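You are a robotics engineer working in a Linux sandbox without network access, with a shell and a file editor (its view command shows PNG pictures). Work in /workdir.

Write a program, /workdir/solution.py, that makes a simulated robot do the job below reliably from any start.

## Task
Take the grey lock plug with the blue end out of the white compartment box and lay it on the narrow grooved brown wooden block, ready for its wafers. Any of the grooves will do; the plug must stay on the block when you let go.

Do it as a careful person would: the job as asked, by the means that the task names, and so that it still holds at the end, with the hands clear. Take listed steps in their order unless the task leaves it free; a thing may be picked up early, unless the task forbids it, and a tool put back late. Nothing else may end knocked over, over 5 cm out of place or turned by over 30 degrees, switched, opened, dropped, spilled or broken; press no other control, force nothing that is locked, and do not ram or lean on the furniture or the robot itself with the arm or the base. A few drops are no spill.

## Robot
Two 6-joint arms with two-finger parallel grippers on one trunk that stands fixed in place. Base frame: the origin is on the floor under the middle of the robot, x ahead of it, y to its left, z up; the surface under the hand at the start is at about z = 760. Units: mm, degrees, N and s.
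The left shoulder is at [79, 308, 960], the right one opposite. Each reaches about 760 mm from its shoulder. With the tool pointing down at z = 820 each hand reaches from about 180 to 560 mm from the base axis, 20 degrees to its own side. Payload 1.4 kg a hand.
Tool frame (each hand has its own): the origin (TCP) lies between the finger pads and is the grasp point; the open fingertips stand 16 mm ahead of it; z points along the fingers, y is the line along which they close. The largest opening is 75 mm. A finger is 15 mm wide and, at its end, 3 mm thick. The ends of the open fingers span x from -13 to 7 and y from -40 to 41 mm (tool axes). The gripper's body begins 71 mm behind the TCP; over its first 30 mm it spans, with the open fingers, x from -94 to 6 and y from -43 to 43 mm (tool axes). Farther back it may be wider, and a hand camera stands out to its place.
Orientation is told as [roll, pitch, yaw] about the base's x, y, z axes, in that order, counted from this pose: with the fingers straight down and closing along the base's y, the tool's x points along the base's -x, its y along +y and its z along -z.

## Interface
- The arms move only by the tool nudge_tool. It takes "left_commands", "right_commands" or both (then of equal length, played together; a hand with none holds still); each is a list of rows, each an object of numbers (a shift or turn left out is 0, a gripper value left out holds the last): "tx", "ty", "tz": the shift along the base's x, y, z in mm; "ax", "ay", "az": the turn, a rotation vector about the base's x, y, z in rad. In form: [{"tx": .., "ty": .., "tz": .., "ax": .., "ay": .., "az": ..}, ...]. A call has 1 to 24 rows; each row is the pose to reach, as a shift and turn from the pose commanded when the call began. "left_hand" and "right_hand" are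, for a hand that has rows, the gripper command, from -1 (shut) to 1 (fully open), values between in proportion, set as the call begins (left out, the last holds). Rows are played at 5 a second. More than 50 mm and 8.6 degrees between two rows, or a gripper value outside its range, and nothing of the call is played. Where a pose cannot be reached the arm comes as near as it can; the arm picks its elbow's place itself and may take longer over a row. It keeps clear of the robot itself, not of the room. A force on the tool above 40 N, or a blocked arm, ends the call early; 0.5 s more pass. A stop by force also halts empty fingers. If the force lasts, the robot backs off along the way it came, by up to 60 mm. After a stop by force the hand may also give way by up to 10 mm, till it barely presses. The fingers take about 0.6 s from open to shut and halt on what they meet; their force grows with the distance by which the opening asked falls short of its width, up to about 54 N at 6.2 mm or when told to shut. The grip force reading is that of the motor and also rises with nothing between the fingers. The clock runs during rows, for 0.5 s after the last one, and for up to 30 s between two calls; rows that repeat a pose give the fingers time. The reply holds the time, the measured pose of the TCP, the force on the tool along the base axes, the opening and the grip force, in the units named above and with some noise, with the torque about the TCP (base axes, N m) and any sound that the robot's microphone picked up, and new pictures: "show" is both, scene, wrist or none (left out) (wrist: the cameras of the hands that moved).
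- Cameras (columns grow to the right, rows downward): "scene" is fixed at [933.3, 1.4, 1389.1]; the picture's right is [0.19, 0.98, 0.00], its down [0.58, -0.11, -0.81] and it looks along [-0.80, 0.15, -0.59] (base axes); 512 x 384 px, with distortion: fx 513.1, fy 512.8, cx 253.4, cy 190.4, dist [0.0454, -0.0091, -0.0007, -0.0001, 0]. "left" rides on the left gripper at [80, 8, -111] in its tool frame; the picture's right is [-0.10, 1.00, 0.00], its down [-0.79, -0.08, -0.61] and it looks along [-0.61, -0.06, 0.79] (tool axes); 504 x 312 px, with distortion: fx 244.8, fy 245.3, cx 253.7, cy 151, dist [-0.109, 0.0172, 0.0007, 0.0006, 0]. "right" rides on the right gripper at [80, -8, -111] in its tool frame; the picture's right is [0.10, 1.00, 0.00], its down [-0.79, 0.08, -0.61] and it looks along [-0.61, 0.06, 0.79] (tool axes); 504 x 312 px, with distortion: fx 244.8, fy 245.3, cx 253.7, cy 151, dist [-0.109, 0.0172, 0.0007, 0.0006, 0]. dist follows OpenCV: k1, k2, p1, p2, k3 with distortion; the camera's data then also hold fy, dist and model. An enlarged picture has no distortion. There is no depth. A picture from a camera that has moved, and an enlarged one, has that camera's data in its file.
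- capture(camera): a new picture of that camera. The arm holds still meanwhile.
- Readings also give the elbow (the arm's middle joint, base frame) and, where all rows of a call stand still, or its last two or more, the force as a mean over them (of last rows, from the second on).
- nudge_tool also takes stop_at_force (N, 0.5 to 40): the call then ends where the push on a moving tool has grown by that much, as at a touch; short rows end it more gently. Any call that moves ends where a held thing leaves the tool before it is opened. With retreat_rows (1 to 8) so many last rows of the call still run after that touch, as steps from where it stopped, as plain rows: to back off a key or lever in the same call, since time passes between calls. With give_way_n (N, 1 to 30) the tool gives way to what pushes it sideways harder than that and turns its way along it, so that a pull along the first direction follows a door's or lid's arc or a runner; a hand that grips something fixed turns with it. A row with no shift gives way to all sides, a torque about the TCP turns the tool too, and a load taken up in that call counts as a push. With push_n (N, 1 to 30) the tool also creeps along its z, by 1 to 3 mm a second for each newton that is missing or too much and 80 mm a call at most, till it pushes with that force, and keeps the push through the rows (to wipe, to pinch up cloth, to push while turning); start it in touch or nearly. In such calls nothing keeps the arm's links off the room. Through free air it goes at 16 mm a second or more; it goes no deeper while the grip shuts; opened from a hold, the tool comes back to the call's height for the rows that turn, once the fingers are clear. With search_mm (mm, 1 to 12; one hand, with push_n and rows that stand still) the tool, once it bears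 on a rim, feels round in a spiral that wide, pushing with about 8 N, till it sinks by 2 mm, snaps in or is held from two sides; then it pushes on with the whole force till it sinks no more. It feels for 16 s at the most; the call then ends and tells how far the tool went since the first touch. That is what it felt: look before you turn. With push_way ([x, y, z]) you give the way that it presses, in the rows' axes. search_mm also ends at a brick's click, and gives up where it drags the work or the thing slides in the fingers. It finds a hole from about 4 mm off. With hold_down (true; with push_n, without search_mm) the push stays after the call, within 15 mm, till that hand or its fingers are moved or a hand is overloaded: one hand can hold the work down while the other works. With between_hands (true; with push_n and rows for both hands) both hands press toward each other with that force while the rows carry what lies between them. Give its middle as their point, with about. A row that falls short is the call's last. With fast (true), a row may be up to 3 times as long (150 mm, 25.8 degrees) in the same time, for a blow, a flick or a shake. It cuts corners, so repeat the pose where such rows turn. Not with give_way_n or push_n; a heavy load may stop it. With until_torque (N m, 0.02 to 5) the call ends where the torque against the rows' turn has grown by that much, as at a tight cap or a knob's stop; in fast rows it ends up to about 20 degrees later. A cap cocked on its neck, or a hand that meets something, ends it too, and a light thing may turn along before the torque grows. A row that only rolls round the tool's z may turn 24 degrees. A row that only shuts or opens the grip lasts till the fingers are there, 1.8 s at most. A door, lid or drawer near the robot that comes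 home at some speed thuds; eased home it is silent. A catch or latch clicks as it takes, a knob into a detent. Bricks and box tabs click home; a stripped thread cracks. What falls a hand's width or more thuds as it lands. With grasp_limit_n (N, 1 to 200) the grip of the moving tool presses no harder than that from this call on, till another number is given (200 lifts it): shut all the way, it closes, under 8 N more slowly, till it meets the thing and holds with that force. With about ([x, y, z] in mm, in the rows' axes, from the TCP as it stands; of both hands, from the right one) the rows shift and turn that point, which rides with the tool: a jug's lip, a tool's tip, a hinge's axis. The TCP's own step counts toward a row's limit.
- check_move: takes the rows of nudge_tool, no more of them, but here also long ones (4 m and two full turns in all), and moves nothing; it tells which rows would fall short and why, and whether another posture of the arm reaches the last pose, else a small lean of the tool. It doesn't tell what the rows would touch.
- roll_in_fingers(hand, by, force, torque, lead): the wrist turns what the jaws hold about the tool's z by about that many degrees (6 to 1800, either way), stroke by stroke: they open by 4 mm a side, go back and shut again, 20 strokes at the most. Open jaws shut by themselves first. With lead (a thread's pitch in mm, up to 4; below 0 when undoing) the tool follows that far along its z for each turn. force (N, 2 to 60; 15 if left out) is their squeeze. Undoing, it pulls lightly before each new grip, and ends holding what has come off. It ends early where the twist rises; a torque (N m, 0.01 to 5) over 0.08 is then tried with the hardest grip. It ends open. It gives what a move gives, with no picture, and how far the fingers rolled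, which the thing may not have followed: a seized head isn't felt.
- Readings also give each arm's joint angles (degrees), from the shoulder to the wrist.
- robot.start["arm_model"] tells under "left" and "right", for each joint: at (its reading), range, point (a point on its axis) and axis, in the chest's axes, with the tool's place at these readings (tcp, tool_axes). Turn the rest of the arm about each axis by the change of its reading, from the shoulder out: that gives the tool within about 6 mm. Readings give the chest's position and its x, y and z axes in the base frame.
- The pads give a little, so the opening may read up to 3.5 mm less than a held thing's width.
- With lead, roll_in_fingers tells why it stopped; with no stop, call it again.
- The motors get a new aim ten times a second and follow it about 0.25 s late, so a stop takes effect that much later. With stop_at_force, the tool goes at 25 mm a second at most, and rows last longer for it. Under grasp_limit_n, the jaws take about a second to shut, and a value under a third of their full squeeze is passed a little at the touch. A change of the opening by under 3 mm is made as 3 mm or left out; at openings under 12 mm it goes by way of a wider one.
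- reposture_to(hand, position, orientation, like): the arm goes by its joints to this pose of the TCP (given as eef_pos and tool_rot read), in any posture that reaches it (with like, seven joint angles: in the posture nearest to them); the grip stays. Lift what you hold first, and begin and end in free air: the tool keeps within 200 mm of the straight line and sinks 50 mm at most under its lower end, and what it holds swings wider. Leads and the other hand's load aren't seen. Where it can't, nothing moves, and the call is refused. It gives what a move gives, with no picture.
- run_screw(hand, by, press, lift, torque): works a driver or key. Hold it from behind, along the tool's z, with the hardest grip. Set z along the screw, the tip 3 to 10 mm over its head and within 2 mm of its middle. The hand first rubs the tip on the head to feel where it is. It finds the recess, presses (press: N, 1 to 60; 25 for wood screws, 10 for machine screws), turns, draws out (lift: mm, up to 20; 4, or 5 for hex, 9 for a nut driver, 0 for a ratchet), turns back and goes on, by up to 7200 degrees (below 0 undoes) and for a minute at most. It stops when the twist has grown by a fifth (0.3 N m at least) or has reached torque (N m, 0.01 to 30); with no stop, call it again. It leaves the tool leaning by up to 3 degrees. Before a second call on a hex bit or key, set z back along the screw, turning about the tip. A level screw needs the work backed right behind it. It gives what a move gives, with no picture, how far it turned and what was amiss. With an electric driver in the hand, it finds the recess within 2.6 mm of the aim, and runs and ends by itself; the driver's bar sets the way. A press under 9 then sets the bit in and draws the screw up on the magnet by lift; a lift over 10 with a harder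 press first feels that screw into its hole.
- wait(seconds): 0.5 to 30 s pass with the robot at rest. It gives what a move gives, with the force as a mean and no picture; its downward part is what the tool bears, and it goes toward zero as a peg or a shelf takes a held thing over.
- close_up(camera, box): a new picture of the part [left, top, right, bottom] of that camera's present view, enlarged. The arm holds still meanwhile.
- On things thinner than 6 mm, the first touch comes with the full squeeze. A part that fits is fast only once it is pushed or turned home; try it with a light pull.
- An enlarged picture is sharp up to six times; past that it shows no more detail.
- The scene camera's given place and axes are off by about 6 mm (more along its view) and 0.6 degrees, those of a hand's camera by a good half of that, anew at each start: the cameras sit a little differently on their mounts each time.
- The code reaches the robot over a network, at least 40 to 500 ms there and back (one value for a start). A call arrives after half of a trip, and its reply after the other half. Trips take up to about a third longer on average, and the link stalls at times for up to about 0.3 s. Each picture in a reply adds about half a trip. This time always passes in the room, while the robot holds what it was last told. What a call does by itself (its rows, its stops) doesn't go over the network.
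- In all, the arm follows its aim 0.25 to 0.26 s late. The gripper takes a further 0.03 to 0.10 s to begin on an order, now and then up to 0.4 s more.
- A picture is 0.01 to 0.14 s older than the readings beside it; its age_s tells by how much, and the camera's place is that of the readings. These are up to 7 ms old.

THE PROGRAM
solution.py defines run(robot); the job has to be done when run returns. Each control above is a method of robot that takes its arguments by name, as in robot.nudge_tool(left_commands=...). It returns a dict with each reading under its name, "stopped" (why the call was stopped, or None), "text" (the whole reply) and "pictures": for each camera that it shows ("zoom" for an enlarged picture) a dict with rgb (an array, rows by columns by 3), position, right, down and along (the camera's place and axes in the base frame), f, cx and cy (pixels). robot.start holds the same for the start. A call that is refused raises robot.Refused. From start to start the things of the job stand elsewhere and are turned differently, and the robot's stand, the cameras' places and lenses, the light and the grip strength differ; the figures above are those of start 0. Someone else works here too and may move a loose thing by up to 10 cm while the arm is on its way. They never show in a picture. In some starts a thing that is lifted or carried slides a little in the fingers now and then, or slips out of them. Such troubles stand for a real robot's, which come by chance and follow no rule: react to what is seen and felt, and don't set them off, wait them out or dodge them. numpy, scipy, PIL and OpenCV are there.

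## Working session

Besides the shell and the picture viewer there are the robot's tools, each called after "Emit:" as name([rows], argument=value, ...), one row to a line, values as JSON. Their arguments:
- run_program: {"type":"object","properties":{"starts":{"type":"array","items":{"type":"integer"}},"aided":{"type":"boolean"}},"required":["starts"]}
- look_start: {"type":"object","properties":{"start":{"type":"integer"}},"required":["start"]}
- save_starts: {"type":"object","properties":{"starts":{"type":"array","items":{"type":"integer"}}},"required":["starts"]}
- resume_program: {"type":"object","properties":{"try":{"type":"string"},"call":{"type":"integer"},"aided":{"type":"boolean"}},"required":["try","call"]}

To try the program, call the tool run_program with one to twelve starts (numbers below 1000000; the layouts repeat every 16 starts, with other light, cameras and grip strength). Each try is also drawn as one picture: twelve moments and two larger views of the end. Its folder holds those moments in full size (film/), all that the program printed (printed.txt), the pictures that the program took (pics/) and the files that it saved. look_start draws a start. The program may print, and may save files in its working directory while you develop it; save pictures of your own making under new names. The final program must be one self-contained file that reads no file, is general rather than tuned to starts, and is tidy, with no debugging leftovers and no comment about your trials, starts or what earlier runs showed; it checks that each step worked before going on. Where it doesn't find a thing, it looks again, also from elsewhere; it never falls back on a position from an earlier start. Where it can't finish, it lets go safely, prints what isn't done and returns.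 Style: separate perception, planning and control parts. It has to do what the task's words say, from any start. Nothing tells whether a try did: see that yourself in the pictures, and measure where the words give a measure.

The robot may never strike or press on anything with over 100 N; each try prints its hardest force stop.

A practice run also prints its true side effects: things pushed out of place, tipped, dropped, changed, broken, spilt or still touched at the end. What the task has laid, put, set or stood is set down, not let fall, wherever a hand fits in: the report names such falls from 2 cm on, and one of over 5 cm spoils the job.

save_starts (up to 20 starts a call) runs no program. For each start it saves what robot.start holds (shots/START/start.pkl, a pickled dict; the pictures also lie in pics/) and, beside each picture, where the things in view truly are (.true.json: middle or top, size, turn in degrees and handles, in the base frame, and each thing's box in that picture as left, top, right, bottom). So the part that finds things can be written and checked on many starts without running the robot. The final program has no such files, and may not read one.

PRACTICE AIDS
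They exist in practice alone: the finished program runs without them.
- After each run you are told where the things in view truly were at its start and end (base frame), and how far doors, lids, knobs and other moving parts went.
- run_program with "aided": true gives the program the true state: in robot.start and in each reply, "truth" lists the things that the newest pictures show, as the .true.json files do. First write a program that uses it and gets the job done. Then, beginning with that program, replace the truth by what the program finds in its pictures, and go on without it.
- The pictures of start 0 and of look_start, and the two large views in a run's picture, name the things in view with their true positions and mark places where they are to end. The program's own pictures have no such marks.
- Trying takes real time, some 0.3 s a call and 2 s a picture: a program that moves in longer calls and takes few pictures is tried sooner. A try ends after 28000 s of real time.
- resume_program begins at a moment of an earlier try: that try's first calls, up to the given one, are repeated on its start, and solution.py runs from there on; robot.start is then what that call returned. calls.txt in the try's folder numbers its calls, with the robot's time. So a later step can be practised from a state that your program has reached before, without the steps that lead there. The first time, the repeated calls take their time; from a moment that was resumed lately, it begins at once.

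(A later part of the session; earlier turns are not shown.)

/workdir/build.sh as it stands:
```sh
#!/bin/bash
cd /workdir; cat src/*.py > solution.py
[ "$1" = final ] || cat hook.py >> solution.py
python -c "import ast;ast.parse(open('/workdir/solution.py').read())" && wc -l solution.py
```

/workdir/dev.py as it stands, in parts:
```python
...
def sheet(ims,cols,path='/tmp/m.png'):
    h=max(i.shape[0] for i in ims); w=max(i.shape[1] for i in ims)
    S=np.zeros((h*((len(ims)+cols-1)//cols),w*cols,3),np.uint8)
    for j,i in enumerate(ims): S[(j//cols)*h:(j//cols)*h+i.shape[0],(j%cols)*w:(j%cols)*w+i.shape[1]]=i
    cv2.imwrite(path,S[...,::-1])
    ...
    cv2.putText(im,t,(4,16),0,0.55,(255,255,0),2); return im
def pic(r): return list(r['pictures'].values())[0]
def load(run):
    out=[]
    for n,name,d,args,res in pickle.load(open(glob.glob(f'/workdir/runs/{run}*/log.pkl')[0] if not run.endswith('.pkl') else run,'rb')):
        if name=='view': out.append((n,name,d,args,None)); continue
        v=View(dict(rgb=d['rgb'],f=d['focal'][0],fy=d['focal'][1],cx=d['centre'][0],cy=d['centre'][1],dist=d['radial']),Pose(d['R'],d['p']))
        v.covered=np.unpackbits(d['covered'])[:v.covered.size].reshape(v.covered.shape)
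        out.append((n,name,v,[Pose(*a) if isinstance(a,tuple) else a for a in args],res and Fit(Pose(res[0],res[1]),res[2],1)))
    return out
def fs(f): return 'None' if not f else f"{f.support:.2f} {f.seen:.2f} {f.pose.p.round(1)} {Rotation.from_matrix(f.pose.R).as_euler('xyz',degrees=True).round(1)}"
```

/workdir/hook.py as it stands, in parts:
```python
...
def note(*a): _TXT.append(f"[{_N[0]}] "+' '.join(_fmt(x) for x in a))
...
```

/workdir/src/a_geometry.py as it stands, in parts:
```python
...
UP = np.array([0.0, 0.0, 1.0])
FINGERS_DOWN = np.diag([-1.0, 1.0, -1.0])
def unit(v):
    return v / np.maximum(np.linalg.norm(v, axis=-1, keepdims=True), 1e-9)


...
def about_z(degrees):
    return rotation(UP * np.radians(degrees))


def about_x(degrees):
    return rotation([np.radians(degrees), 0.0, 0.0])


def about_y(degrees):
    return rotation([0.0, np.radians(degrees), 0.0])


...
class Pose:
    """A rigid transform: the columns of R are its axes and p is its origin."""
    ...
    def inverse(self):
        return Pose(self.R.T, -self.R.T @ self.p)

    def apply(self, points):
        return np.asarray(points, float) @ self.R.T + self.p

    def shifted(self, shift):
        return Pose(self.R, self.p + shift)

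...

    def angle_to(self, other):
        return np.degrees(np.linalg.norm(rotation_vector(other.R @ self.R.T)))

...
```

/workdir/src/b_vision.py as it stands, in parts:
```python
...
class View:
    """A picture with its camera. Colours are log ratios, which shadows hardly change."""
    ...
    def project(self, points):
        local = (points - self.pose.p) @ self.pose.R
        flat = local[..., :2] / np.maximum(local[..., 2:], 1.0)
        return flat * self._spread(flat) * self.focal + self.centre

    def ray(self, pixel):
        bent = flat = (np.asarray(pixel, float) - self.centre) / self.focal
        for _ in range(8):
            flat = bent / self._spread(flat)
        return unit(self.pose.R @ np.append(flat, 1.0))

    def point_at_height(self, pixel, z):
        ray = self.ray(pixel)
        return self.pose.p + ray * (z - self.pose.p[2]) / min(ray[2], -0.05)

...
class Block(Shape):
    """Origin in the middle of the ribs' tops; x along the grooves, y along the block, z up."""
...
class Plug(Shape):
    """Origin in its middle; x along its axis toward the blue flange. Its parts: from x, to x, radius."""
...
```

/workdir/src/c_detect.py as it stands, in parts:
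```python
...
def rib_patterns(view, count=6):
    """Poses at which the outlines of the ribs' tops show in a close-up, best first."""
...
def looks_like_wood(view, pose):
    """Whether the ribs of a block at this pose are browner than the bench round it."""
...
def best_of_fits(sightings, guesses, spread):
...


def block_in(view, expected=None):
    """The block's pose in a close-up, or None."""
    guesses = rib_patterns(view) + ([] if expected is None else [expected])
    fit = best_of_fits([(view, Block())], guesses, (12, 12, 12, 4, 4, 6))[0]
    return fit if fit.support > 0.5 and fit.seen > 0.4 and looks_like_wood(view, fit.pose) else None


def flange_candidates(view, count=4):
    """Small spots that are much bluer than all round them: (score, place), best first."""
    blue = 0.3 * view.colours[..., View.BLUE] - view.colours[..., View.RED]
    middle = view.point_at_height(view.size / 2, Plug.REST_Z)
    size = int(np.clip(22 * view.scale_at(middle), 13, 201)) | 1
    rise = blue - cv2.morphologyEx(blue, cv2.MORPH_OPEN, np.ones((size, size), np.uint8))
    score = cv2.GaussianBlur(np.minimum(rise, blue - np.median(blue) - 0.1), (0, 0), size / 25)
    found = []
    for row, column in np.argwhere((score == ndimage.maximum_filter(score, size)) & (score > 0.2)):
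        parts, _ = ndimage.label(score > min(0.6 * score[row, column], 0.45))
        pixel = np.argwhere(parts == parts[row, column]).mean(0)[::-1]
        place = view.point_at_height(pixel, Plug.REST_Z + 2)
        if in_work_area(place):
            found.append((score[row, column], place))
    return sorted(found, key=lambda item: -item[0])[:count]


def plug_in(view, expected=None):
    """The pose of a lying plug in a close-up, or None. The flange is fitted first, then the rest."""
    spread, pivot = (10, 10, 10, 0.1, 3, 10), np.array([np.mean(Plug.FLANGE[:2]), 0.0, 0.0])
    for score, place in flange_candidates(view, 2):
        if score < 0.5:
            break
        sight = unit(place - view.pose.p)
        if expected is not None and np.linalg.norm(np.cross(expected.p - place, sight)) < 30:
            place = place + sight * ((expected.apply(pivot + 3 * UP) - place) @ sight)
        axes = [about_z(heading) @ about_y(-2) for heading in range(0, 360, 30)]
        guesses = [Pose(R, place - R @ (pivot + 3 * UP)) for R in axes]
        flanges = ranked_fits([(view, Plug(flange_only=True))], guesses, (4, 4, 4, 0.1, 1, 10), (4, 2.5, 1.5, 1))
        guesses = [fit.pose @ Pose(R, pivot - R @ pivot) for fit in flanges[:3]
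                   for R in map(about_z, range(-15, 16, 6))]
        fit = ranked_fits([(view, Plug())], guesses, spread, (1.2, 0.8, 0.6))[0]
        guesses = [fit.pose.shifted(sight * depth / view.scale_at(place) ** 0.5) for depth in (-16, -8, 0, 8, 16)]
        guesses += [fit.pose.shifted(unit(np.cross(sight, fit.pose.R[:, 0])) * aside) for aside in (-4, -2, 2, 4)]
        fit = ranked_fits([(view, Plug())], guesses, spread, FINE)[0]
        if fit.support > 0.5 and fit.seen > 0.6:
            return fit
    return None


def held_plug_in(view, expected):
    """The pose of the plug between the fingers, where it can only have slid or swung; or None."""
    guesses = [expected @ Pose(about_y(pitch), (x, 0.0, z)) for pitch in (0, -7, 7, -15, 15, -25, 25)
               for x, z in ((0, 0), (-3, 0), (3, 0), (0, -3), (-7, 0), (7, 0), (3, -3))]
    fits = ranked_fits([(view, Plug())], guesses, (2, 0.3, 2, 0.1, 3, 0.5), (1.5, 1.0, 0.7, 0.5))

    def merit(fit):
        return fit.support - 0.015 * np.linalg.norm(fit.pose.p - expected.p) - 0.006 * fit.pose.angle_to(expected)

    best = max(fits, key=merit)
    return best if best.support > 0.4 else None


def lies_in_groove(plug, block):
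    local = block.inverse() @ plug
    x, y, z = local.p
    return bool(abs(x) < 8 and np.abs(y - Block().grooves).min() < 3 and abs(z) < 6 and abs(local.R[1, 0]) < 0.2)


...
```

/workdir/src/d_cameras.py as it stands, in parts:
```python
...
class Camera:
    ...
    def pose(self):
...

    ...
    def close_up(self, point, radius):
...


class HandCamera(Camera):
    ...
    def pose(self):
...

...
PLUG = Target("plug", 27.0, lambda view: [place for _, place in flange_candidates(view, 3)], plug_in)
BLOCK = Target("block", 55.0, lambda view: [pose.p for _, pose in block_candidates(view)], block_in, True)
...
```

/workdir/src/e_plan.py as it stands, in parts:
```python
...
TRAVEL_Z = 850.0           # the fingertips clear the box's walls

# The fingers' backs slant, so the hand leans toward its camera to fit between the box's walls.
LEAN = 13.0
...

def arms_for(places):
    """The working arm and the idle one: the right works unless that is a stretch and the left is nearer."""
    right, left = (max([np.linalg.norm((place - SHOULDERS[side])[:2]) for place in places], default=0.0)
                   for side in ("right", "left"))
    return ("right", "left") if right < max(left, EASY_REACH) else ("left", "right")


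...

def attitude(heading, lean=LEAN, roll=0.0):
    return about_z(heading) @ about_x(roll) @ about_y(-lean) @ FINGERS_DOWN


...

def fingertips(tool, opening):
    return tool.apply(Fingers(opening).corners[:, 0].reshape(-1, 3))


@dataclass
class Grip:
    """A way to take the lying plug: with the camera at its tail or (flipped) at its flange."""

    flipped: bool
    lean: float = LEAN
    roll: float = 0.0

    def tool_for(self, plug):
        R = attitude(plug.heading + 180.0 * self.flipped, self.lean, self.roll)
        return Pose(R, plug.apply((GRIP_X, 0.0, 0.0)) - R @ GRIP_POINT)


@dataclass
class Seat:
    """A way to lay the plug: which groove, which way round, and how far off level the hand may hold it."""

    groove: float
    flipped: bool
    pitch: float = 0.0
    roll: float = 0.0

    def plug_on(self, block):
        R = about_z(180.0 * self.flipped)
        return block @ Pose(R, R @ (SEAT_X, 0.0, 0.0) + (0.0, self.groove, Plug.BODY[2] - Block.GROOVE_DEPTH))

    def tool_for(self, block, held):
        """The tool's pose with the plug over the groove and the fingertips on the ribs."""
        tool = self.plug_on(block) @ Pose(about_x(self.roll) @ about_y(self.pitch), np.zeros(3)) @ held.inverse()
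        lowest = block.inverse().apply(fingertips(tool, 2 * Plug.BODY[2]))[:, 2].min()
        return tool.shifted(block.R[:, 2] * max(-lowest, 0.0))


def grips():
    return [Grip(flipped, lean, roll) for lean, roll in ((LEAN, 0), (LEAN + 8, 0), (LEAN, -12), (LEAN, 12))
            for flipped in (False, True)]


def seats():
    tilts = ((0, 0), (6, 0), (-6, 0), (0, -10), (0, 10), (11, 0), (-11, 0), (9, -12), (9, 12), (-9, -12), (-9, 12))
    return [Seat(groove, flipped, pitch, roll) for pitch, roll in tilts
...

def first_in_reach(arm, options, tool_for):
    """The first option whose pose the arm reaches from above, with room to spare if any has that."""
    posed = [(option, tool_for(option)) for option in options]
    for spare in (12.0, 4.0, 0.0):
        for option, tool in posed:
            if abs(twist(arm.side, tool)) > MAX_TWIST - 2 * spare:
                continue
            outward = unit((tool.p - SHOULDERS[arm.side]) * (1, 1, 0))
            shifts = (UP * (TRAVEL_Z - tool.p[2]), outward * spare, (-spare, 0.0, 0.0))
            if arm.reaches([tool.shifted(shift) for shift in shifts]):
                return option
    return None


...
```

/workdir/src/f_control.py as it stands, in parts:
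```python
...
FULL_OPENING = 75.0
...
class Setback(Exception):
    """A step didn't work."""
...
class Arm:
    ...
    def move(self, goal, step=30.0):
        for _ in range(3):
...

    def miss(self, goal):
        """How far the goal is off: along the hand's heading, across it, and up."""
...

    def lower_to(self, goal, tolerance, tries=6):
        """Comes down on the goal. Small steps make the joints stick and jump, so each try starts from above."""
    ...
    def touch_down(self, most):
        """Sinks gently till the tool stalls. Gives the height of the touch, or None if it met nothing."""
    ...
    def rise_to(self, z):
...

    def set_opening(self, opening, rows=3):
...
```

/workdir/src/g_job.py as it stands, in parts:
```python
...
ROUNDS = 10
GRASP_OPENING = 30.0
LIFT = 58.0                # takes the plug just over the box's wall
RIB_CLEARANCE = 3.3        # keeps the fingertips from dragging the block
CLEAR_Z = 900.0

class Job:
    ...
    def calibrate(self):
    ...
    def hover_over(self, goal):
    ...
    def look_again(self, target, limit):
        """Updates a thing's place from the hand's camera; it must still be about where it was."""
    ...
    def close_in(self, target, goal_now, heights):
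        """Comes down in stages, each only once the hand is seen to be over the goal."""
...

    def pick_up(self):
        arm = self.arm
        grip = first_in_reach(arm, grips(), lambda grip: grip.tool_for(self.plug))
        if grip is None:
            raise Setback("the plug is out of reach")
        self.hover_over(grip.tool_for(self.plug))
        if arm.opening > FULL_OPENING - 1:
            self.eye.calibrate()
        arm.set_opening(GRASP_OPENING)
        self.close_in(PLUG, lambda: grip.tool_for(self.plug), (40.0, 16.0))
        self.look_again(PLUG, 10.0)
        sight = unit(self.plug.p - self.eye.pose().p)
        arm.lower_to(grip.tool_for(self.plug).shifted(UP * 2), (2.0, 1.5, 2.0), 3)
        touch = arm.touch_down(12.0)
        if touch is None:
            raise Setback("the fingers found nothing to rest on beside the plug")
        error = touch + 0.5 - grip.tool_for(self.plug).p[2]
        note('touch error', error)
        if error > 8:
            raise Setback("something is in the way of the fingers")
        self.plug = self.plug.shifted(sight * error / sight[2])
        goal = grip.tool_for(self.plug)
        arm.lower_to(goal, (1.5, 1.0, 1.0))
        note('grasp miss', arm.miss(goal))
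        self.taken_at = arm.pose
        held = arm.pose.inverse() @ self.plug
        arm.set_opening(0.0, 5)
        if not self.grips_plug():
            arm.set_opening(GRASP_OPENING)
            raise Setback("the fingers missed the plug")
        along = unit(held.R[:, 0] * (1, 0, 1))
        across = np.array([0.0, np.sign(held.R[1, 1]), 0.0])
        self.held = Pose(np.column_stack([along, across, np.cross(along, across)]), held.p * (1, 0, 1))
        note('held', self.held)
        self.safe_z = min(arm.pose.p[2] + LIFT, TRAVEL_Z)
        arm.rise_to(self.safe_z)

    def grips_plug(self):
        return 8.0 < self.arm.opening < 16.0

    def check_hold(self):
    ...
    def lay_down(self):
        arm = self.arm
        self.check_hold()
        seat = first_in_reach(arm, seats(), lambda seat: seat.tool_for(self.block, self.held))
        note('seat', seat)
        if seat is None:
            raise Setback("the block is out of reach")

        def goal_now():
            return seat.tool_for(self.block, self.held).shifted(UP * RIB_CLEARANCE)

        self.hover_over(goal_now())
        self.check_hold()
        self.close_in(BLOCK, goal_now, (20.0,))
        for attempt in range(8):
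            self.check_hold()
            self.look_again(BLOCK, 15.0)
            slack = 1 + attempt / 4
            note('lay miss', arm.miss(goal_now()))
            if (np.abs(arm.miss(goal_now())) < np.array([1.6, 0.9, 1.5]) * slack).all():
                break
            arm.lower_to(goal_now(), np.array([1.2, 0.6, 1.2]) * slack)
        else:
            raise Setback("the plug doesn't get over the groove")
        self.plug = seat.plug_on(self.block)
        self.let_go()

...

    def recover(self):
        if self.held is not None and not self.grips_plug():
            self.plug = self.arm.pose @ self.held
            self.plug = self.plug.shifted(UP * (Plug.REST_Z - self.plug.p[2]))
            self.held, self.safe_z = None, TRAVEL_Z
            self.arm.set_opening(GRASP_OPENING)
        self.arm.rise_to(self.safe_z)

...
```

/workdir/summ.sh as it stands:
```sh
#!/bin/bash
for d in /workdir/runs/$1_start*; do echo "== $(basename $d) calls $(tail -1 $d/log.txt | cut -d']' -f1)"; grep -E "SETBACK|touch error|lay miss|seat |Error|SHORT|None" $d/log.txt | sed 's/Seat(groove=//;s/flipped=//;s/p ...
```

View /tmp/m.png

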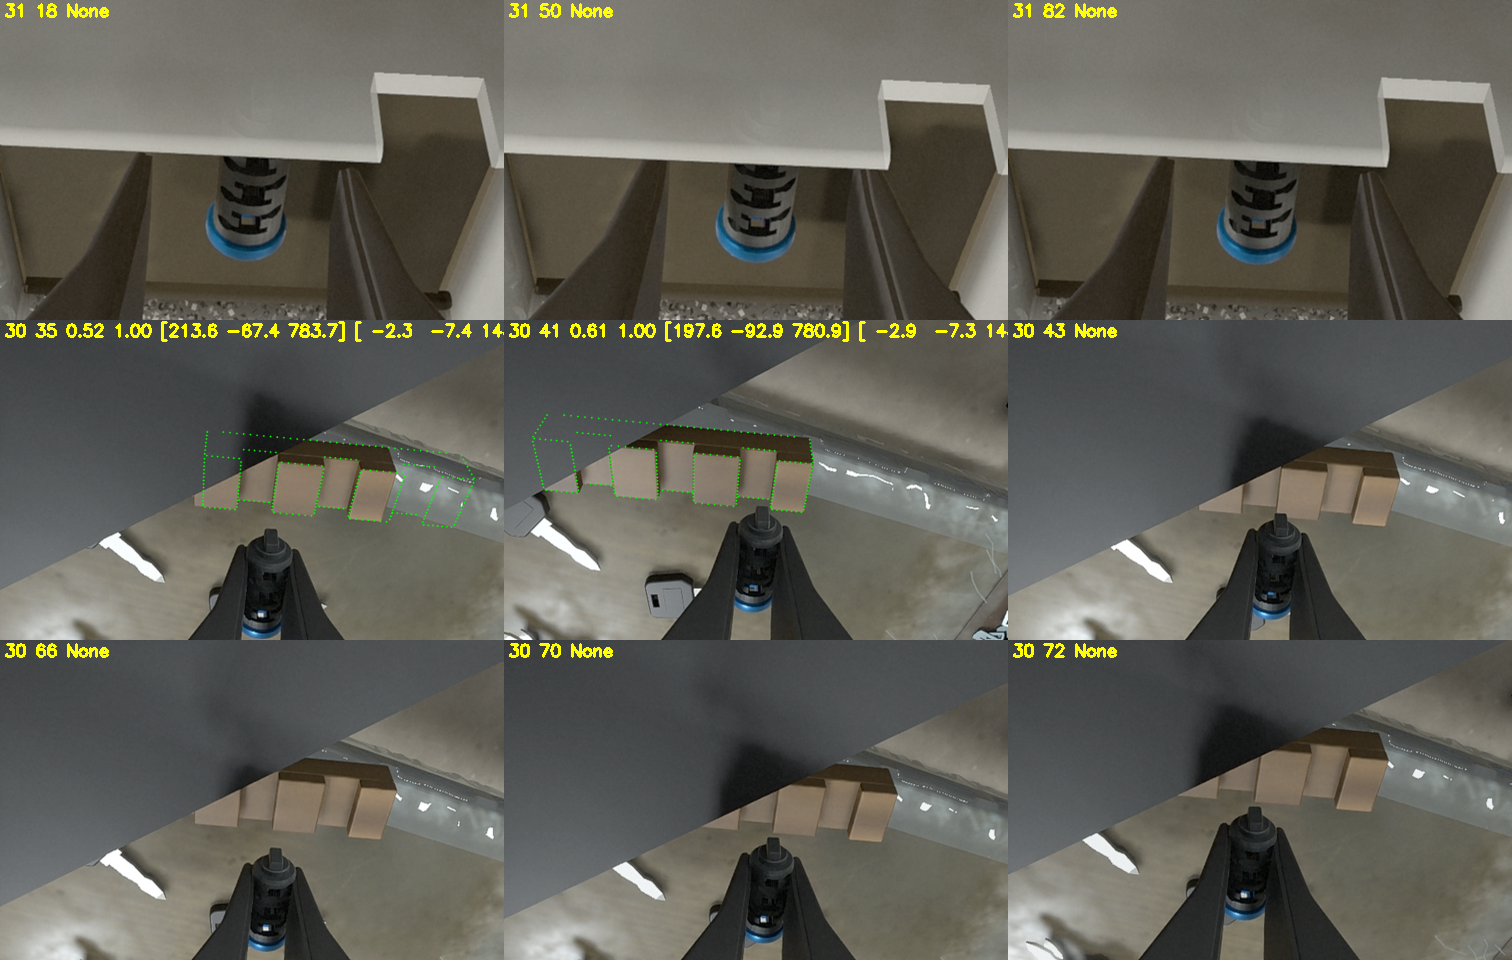

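```bash
cd /workdir; cat > /tmp/s.py <<'E'
exec(open('/workdir/dev.py').read())
st=pickle.load(open('shots/14/start.pkl','rb'))
v=View(st['pictures']['scene'])
im=cv2.resize((255*(v.rgb/255)**0.6).astype(np.uint8),None,fx=3,fy=3,interpolation=cv2.INTER_CUBIC)
# slab edge planes from wrist views
L=load('014_start30'); rows=[]
for n,name,w,args,fit in L:
    if name=='block' and n in (35,41,43,66,70,72):
        b=cv2.GaussianBlur(w.colours[...,1],(0,0),1.5); pts=[]
        for c in (20,60,100,140):
            col=w.colours[:,c,0]; g=np.diff(cv2.GaussianBlur(col,(0,0),1).ravel()); r=np.argmax(b[:,c]<-0.05); pts.append(w.ray((c,r)))
        nrm=unit(np.cross(pts[0],pts[-1])); print(n,w.pose.p.round(),nrm.round(3),[w.point_at_height((20,np.argmax(b[:,20]<-0.05)),z)[0].round() for z in (840,860,880,900)])
for z in (840,860,880,900):
  for x in (140,160,180):
    uv=v.project(np.array([[x,y,z] for y in (-400,400)],float))*3+1
    if x==160: cv2.line(im,tuple(uv[0].astype(int).tolist()),tuple(uv[1].astype(int).tolist()),(0,255,0),1); cv2.putText(im,f'{x},{z}',tuple(uv[1].astype(int).tolist()),0,.5,(255,255,0))
sheet([im[100:800]],1)
E
python /tmp/s.py
```

```text
35 [118. -66. 956.] [ 0.923 -0.008  0.384] [np.float64(165.0), np.float64(157.0), np.float64(149.0), np.float64(141.0)]
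41 [133. -39. 948.] [0.961 0.187 0.204] [np.float64(171.0), np.float64(164.0), np.float64(157.0), np.float64(150.0)]
43 [120. -60. 948.] [ 0.916 -0.01   0.401] [np.float64(166.0), np.float64(158.0), np.float64(149.0), np.float64(141.0)]
66 [122. -69. 946.] [ 0.923 -0.013  0.384] [np.float64(165.0), np.float64(157.0), np.float64(149.0), np.float64(141.0)]
70 [117. -68. 947.] [ 0.904 -0.001  0.427] [np.float64(167.0), np.float64(157.0), np.float64(148.0), np.float64(139.0)]
72 [116. -68. 947.] [ 0.903 -0.007  0.431] [np.float64(167.0), np.float64(157.0), np.float64(148.0), np.float64(138.0)]
```

View /tmp/m.png

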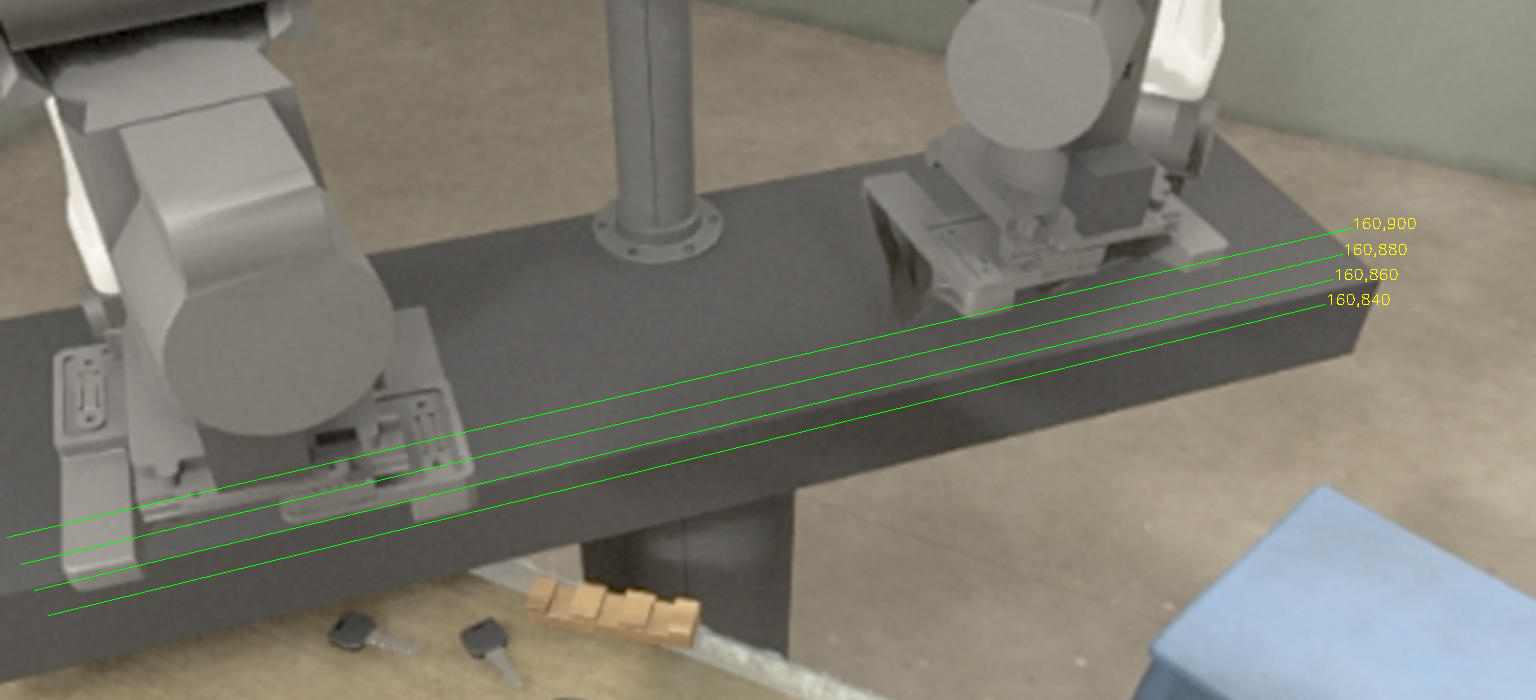

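```bash
cd /workdir; cat kin.py; python - <<'E'
import pickle,glob,json,numpy as np
st=pickle.load(open('shots/0/start.pkl','rb'))
m=st['arm_model']['right']
print(m)
for s in range(16):
    f=glob.glob(f'shots/{s}/pics/*scene*true.json')[0]
    T=json.load(open(f)); T=T if isinstance(T,list) else T.get('things',T)
    d={t['name']:t for t in T}
    p=d.get('lock plug'); b=d.get('grooved block')
    out=[s]
    for t in (p,b):
        if t: c=np.array(t['centre']); out+=[c[:2].tolist(),t['yaw'],'R',round(np.hypot(c[0]-79,c[1]+308)),'L',round(np.hypot(c[0]-79,c[1]-308))]
    print(*out)
E
```

```text
import numpy as np
from scipy.spatial.transform import Rotation as Rot
DOWN=np.diag([-1,1,-1.])
class Kin:
    def __init__(s,start,side):
        m=start['arm_model'][side]; A=np.array(start['chest axes'],float).T; c=np.array(start['chest position'],float)
        s.idx=[i for i,a in enumerate(m['axis']) if np.linalg.norm(a)>.5]
        s.q0=np.array(m['at'])[s.idx]; s.rng=np.array(m['range'])[s.idx]
        s.pt=np.array(m['point'])[s.idx]@A.T+c; s.ax=np.array(m['axis'])[s.idx]@A.T; s.ax/=np.linalg.norm(s.ax,axis=1)[:,None]
        s.p0=A@m['tcp']+c; s.R0=Rot.from_matrix(A@np.array(m['tool_axes']).T).as_matrix()
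    def fk(s,q):
        R=np.eye(3); t=np.zeros(3); pts=[];axs=[]
        for p,a,d in zip(s.pt,s.ax,np.radians(q-s.q0)):
            pts.append(R@p+t); axs.append(R@a)
            Q=Rot.from_rotvec(a*d).as_matrix(); t=t+R@(p-Q@p); R=R@Q
        return R@s.p0+t,R@s.R0,np.array(pts),np.array(axs)
{'at': [16.53, 13.9, 0.0, 92.58, 73.19, 89.57, 16.53], 'range': [[-148.0, 173.0], [-88.0, 118.0], [0.0, 0.0], [2.0, 175.0], [-88.0, 88.0], [2.0, 178.0], [-118.0, 118.0]], 'point': [[60.0, -300.0, -40.9], [79.2, -294.3, 0.0], [79.2, -294.3, 0.0], [140.0, -276.2, 256.3], [381.5, -204.5, 244.3], [419.8, -193.2, 170.5], [382.0, -204.1, 135.0]], 'axis': [[0.0, 0.0, 1.0], [-0.2846, 0.9586, 0.0], [0.0, 0.0, 0.0], [-0.2846, 0.9586, 0.0], [-0.2846, 0.9586, 0.0], [-0.9586, -0.2846, -0.0058], [0.0034, 0.0089, -1.0]], 'slides': [False, False, False, False, False, False, False], 'tcp': [338.5, -202.9, 3.9], 'tool_axes': [[-1.0, 0.0, -0.0034], [-0.0001, 1.0, 0.0089], [0.0034, 0.0089, -1.0]]}
0 [380.0, -23.0] -135.0 R 415 L 447 [288.0, -125.0] 31.0 R 278 L 481
1 [450.0, 48.0] -135.0 R 514 L 453 [380.0, -40.0] 110.0 R 403 L 460
2 [415.0, 12.0] -135.0 R 464 L 448 [356.0, -123.0] 52.0 R 333 L 512
3 [415.0, 12.0] -135.0 R 464 L 448 [326.0, -76.0] 26.0 R 339 L 457
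4 [415.0, 12.0] -135.0 R 464 L 448 [275.0, -52.0] 29.0 R 322 L 410
5 [415.0, 12.0] -135.0 R 464 L 448 [267.0, -54.0] 47.0 R 316 L 408
6 [450.0, -23.0] -135.0 R 468 L 497 [326.0, -87.0] -95.0 R 331 L 466
7 [415.0, 12.0] -135.0 R 464 L 448 [313.0, -42.0] -125.0 R 354 L 421
8 [450.0, 48.0] -135.0 R 514 L 453 [412.0, -97.0] -154.0 R 394 L 524
9 [415.0, 12.0] -135.0 R 464 L 448 [310.0, -53.0] -52.0 R 344 L 429
10 [450.0, 48.0] -135.0 R 514 L 453 [383.0, -53.0] 177.0 R 397 L 472
11 [380.0, -23.0] -135.0 R 415 L 447 [338.0, -190.0] 59.0 R 285 L 561
12 [415.0, 12.0] -135.0 R 464 L 448 [217.0, -59.0] -47.0 R 285 L 392
13 [450.0, 48.0] -135.0 R 514 L 453 [305.0, 23.0] -177.0 R 401 L 364
14 [450.0, -23.0] -135.0 R 468 L 497 [202.0, -106.0] -32.0 R 237 L 432
15 [450.0, -23.0] -135.0 R 468 L 497 [402.0, -159.0] -125.0 R 356 L 568
```

```bash
cd /workdir; cat > /tmp/s.py <<'E'
exec(open('/workdir/dev.py').read())
ims=[]
for run in ('014_start31','014_start24'):
    L=load(run)
    e=[e for e in L if e[1]=='plug' and e[4] and e[2].pose.p[2]<1100][0]
    v,f=e[2],e[4]; print(e[0],fs(f))
    F=Pose(f.pose.R@about_y(2.6),f.pose.p)
    k=4; st=np.arange(-80,80,1/k)
    G=np.stack(np.broadcast_arrays(st,-st[:,None],38.5),-1)
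    uv=v.project(F.apply(G)).astype(np.float32)
    im=cv2.remap(v.rgb,uv,None,cv2.INTER_LINEAR).astype(np.uint8)
    ims.append(im)
for s in (0,1):
    log=dict(pickle.load(open(f'runs/006_start{16+s}/log.pkl','rb')))
    v=View(pic(log['sp'])); f=plug_in(v); F=Pose(f.pose.R@about_y(2.6),f.pose.p); print(fs(f))
    F=Pose(about_z(45),f.pose.p)
    uv=v.project(F.apply(G)).astype(np.float32)
    ims.append(cv2.remap(v.rgb,uv,None,cv2.INTER_LINEAR).astype(np.uint8))
for im in ims:
    for t in range(-70,80,10):
        c=int((t+80)*k); cv2.line(im,(c,310),(c,330),(255,0,0),1); cv2.line(im,(310,c),(330,c),(255,0,0),1); cv2.putText(im,str(t),(c-10,345),0,.35,(255,255,0))
sheet(ims,2)
import json
T=json.load(open(glob.glob('shots/0/pics/*scene*true.json')[0])); T=T if isinstance(T,list) else T.get('things',T)
print([t for t in T if 'box' in t['name'] or 'plug' in t['name']])
E
python /tmp/s.py
```

```text
10 0.70 1.00 [452.2 -25.9 767. ] [-0.6 -2.8 47.2]
11 0.69 1.00 [454.3  56.1 770.3] [ 0.4 -5.8 49.9]
0.73 1.00 [375.8 -23.2 763.9] [-0.4  1.7 47.1]
0.59 1.00 [455.8  42.9 764.8] [-0.5 -1.5 45.2]
[{'name': 'lock plug', 'centre': [380.0, -23.0, 770.0], 'size': [33.0, 14.0, 14.0], 'yaw': -135.0, 'tilt': 3, 'foot_top_z': [762.0, 778.0], 'box': [156, 310, 176, 325]}]
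```

View /tmp/m.png

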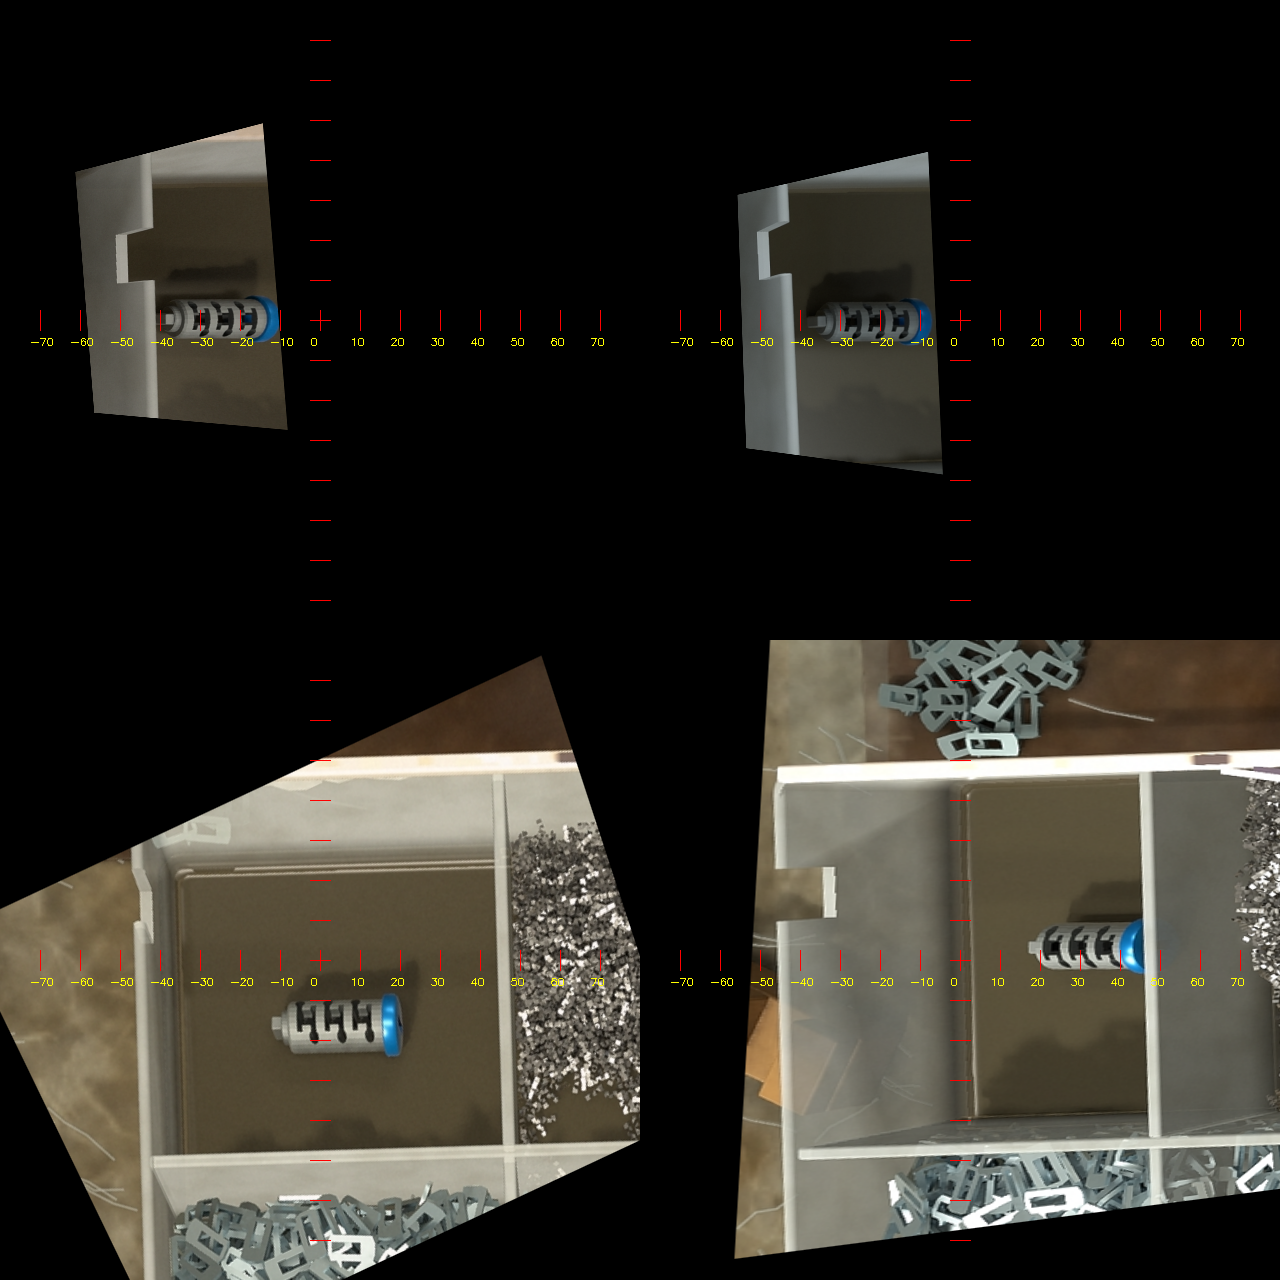

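```bash
cd /workdir; cp -r src src_side; cat > /tmp/c.py <<'E'
exec(open('/workdir/dev.py').read())
for s in range(16):
    f=glob.glob(f'shots/{s}/pics/*scene*true.json')[0]
    T=json.load(open(f)); T=T if isinstance(T,list) else T.get('things',T)
    d={t['name']:t for t in T}; p=d['lock plug']; b=d['grooved block']
    B=Pose(about_z(46),p['centre']).inverse()@Pose(about_z(b['yaw']),b['centre'])
    def dist(P):
        q=B.apply(P)[...,:2]; dd=np.maximum(np.maximum((-46,-149)-q,q-(226,50)),0); return np.hypot(*dd.T).min()
    outline=[(x,y,0) for x in(-11,11) for y in np.linspace(-50,50,21)]
    print(s,'block',round(dist(outline)),[ [round(dist([(x,g+sg*y,0) for x in(-34,34) for y in np.linspace(-14,28,9)])) for sg in(1,-1)] for g in(-30,0,30)])
E
python /tmp/c.py; for f in runs/014_start{24,25,26,27,17}/log.txt; do grep "   mv" $f | grep -B1 "d=\[0.0, 0.0, -7.0\]" | cut -c1-125; echo; done
```

```text
0 block 68 [[59, 63], [51, 55], [43, 47]]
1 block 16 [[11, 0], [38, 26], [65, 53]]
2 block 76 [[54, 52], [57, 55], [60, 58]]
3 block 52 [[48, 53], [38, 42], [27, 32]]
4 block 84 [[65, 69], [61, 61], [61, 61]]
5 block 92 [[70, 69], [70, 70], [76, 72]]
6 block 46 [[64, 75], [42, 51], [23, 32]]
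7 block 45 [[30, 33], [26, 28], [21, 23]]
8 block 57 [[38, 33], [48, 43], [58, 53]]
9 block 23 [[72, 86], [42, 56], [13, 27]]
10 block 28 [[18, 7], [40, 30], [63, 52]]
11 block 81 [[60, 57], [67, 64], [74, 71]]
12 block 98 [[147, 161], [117, 131], [87, 101]]
13 block 67 [[44, 44], [45, 44], [59, 51]]
14 block 152 [[185, 198], [158, 170], [132, 144]]
15 block 66 [[52, 54], [47, 49], [43, 45]]
[19]   mv r n=5 d=[-5.1, -4.9, -16.8]  -> [447.4, 52.4, 783.8] [0.2, -12.8, 50.0] F[-3.2, -3.0, 1.5] o=30.2 g=0.3   
[20]   mv r n=3 d=[0.0, 0.0, -7.0]  -> [447.0, 52.8, 783.4] [0.2, -12.8, 50.0] F[-2.6, -3.0, 4.2] o=30.2 g=0.1   

[20]   mv r n=5 d=[-0.1, 1.9, -13.4]  -> [412.9, 12.4, 783.1] [0.0, -13.1, 46.0] F[-0.3, -1.7, 0.4] o=29.8 g=0.1   
[21]   mv r n=3 d=[0.0, 0.0, -7.0]  -> [413.1, 12.6, 782.1] [-0.1, -13.1, 46.0] F[-0.5, -0.3, 4.2] o=29.8 g=0.0   

[18]   mv r n=5 d=[1.4, 1.5, -14.7]  -> [448.3, 41.2, 781.0] [0.0, -12.9, 43.7] F[3.4, 3.0, 1.5] o=29.6 g=0.1   
[19]   mv r n=3 d=[0.0, 0.0, -7.0]  -> [448.2, 41.2, 780.6] [0.0, -12.9, 43.7] F[-1.4, -1.5, 3.2] o=29.6 g=0.0   

[17]   mv r n=5 d=[1.1, -0.4, -13.9]  -> [376.4, -30.4, 780.4] [0.0, -13.2, 44.1] F[1.3, 1.5, 3.2] o=30.2 g=0.1   
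[18]   mv r n=3 d=[0.0, 0.0, -7.0]  -> [376.3, -30.3, 780.1] [0.0, -13.2, 44.1] F[-1.8, -1.2, 6.3] o=30.2 g=0.1   

[19]   mv r n=6 d=[-1.4, -2.8, -1.6]  -> [445.0, 38.6, 780.7] [-0.1, -12.6, 44.6] F[6.4, 7.0, 5.5] o=30.2 g=0.0   
[20]   mv r n=3 d=[0.0, 0.0, -7.0]  -> [444.9, 38.5, 780.4] [-0.1, -13.0, 44.6] F[2.7, 3.6, 5.9] o=30.2 g=0.0   
```

```bash
cd /workdir; python - <<'E'
s=open('src/a_geometry.py').read()
s=s.replace('''    def angle_to(self, other):''','''    def rolled_like(self, other):
        """This pose, turned about its x axis so that its z axis is nearest to the other's."""
        x = self.R[:, 0]
        y = unit(np.cross(other.R[:, 2], x))
        return Pose(np.column_stack([x, y, np.cross(x, y)]), self.p)

    def angle_to(self, other):''')
open('src/a_geometry.py','w').write(s)

s=open('src/c_detect.py').read()
a=s.index('def block_in'); b=s.index('def flange_candidates')
s=s[:a]+'''def block_in(view, expected=None):
    """The block's pose in a close-up, or None. Less of it need show if it is just where expected."""
    def merit(fit):
        in_place = expected is not None and np.linalg.norm(fit.pose.p - expected.p) < 12
        return fit.support + 0.1 * in_place

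    sightings, spread = [(view, Block())], (12, 12, 12, 4, 4, 6)
    fits = best_of_fits(sightings, rib_patterns(view), spread)
    if expected is not None:
        fits += best_of_fits(sightings, [expected], spread)
    best = max(fits, key=merit)
    return best if merit(best) > 0.5 and best.seen > 0.4 and looks_like_wood(view, best.pose) else None


'''+s[b:]
s=s.replace('''        axes = [about_z(heading) @ about_y(-2) for heading in range(0, 360, 30)]
''','''        axes = [about_z(heading) @ about_y(-2) for heading in range(0, 360, 30)]
        axes += [] if expected is None else [expected.R]
''')
a=s.index('def held_plug_in'); b=s.index('def lies_in_groove')
s=s[:a]+'''def held_plug_in(view, expected):
    """The pose of the plug between the fingers, where it can only have slid across the pads; or None."""
    shifts = [(y, z) for y in (-8, -4, 0, 4, 8) for z in (-6, -3, 0, 3)]
    guesses = [expected.shifted(expected.R @ (0, y, z)) for y, z in shifts]
    fit = best_of_fits([(view, Plug())], guesses, (1, 3, 3, 0.1, 1.5, 1.5))[0]
    return fit if fit.support > 0.4 else None


'''+s[b:]
open('src/c_detect.py','w').write(s)

s=open('src/e_plan.py').read()
a=s.index("# The fingers' backs slant"); b=s.index('def arms_for')
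s=s[:a]+'''# The plug is held by its two ends, so that the fingers straddle the block and can set it right down.
# The fingers' backs slant, so the hand leans toward its camera to fit between the box's walls.
LEAN = 12.0
GRIP_POINT = np.array([-1.0, 0.0, 13.5])   # where the plug's axis is to meet the pads, in the tool frame
SEAT_X = 1.3                               # the plug lies off the block's middle so that the flange overhangs


'''+s[b:]
s=s.replace('''def attitude(heading, lean=LEAN, roll=0.0):
    return about_z(heading) @ about_x(roll) @ about_y(-lean) @ FINGERS_DOWN''','''def attitude(heading, lean):
    return about_z(heading) @ about_y(-lean) @ FINGERS_DOWN''')
a=s.index("def fingertips"); b=s.index('def first_in_reach')
s=s[:a]+'''@dataclass
class Grip:
    """A way to take the lying plug: from which side the camera looks, and how the hand leans."""

    side: float
    lean: float
    pitch: float

    def tool_for(self, plug):
        R = plug.R @ about_y(self.pitch) @ attitude(self.side, self.lean)
        return Pose(R, plug.p - R @ GRIP_POINT)


@dataclass
class Seat:
    """A way to lay the plug: which groove, which way round, and how far off level the hand may hold it."""

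    groove: float
    flipped: bool
    pitch: float
    roll: float

    def plug_on(self, block):
        R = about_z(180.0 * self.flipped)
        return block @ Pose(R, R @ (SEAT_X, 0.0, 0.0) + (0.0, self.groove, Plug.BODY[2] - Block.GROOVE_DEPTH))

    def tool_for(self, block, held):
        return self.plug_on(block) @ Pose(about_y(self.pitch) @ about_x(self.roll), np.zeros(3)) @ held.inverse()


def grips():
    tilts = ((LEAN, 0), (LEAN, -3), (LEAN, 3), (LEAN, -6), (LEAN, 6), (LEAN + 10, 0), (LEAN + 10, -6), (LEAN + 10, 6))
    return [Grip(side, lean, pitch) for lean, pitch in tilts for side in (-90, 90)]


def seats():
    tilts = ((0, 0), (0, -8), (0, 8), (4, 0), (-4, 0), (0, -15), (0, 15), (6, -12), (6, 12), (-6, -12), (-6, 12))
    return [Seat(groove, flipped, pitch, roll) for pitch, roll in tilts
            for groove in (0.0, -Block.PITCH, Block.PITCH) for flipped in (False, True)]


'''+s[b:]
open('src/e_plan.py','w').write(s)

s=open('src/g_job.py').read()
s=s.replace("GRASP_OPENING = 30.0","GRASP_OPENING = 41.0\nRELEASE_OPENING = 48.0")
s=s.replace("RIB_CLEARANCE = 3.3        # keeps the fingertips from dragging the block\n","")
a=s.index("    def pick_up"); b=s.index('    def recover')
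s=s[:a]+'''    def pick_up(self):
        arm = self.arm
        grip = first_in_reach(arm, grips(), lambda grip: grip.tool_for(self.plug))
        note('grip', grip)
        if grip is None:
            raise Setback("the plug is out of reach")

        def goal_now():
            return grip.tool_for(self.plug)

        self.hover_over(goal_now())
        if arm.opening > FULL_OPENING - 1:
            self.eye.calibrate()
        arm.set_opening(GRASP_OPENING)
        self.close_in(PLUG, goal_now, (45.0, 22.0))
        self.look_again(PLUG, 10.0)
        arm.lower_to(goal_now().shifted(UP * 18), (2.0, 1.2, 4.0), 4)
        arm.move(goal_now().shifted(UP * 3), 5.0)
        note('first miss', arm.miss(goal_now()))
        arm.lower_to(goal_now().shifted(UP * 3), (2.0, 2.0, 3.5), 4)
        touch = arm.touch_down(12.0)
        if touch is None:
            raise Setback("the fingers found nothing to rest on beside the plug")
        error = touch - goal_now().p[2]
        note('touch error', error)
        if error > 5:
            raise Setback("something is in the way of the fingers")
        self.plug = self.plug.shifted(UP * error)
        note('grasp miss', arm.miss(goal_now()))
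        self.taken_at = arm.pose
        arm.set_opening(0.0, 5)
        if not self.grips_plug():
            arm.set_opening(GRASP_OPENING)
            raise Setback("the fingers missed the plug")
        held = arm.pose.inverse() @ self.plug
        along = np.array([0.0, np.sign(held.R[1, 0]), 0.0])
        self.held = Pose(np.column_stack([along] * 3), held.p * (1, 0, 1)).rolled_like(held)
        note('held', self.held)
        self.safe_z = min(arm.pose.p[2] + LIFT, TRAVEL_Z)
        arm.rise_to(self.safe_z)

    def grips_plug(self):
        return 28.0 < self.arm.opening < 36.0

    def check_hold(self):
        """Follows the plug where it has slid in the fingers."""
        if not self.grips_plug():
            raise Setback("the plug slipped out")
        view = self.eye.close_up(self.arm.pose.apply(self.held.p), 20.0)
        fit = held_plug_in(view, self.arm.pose @ self.held)
        if fit:
            self.held = (self.arm.pose.inverse() @ fit.pose).rolled_like(self.held)
        note('held', self.held)

    def lay_down(self):
        arm = self.arm
        self.check_hold()
        seat = first_in_reach(arm, seats(), lambda seat: seat.tool_for(self.block, self.held))
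        note('seat', seat)
        if seat is None:
            raise Setback("the block is out of reach")

        def goal_now(height=0.0):
            return seat.tool_for(self.block, self.held).shifted(UP * height)

        self.hover_over(goal_now())
        self.check_hold()
        self.close_in(BLOCK, goal_now, (22.0,))
        for _ in range(5):
            self.check_hold()
            self.look_again(BLOCK, 15.0)
            arm.lower_to(goal_now(8.0), (0.8, 1.2, 2.0))
            note('lay miss', arm.miss(goal_now()))
            arm.touch_down(16.0)
            self.check_hold()
            self.look_again(BLOCK, 15.0)
            note('lay miss down', arm.miss(goal_now()))
            if (np.abs(arm.miss(goal_now())) < (1.5, 2.2, 2.0)).all():
                break
            arm.move(arm.pose.shifted(UP * 22), 8.0)
        else:
            raise Setback("the plug doesn't get into the groove")
        self.plug = seat.plug_on(self.block)
        self.let_go(RELEASE_OPENING)

    def let_go(self, opening):
        self.held, self.safe_z = None, TRAVEL_Z
        self.arm.set_opening(opening)
        self.arm.rise_to(self.arm.pose.p[2] + 35)

'''+s[b:]
s=s.replace("            self.let_go()","            self.let_go(GRASP_OPENING)")
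open('src/g_job.py','w').write(s)
E
./build.sh; sed -i 's/SETBACK|touch error/SETBACK|first miss|grasp miss|grip |touch error/' summ.sh
```

```text
1164 solution.py
```

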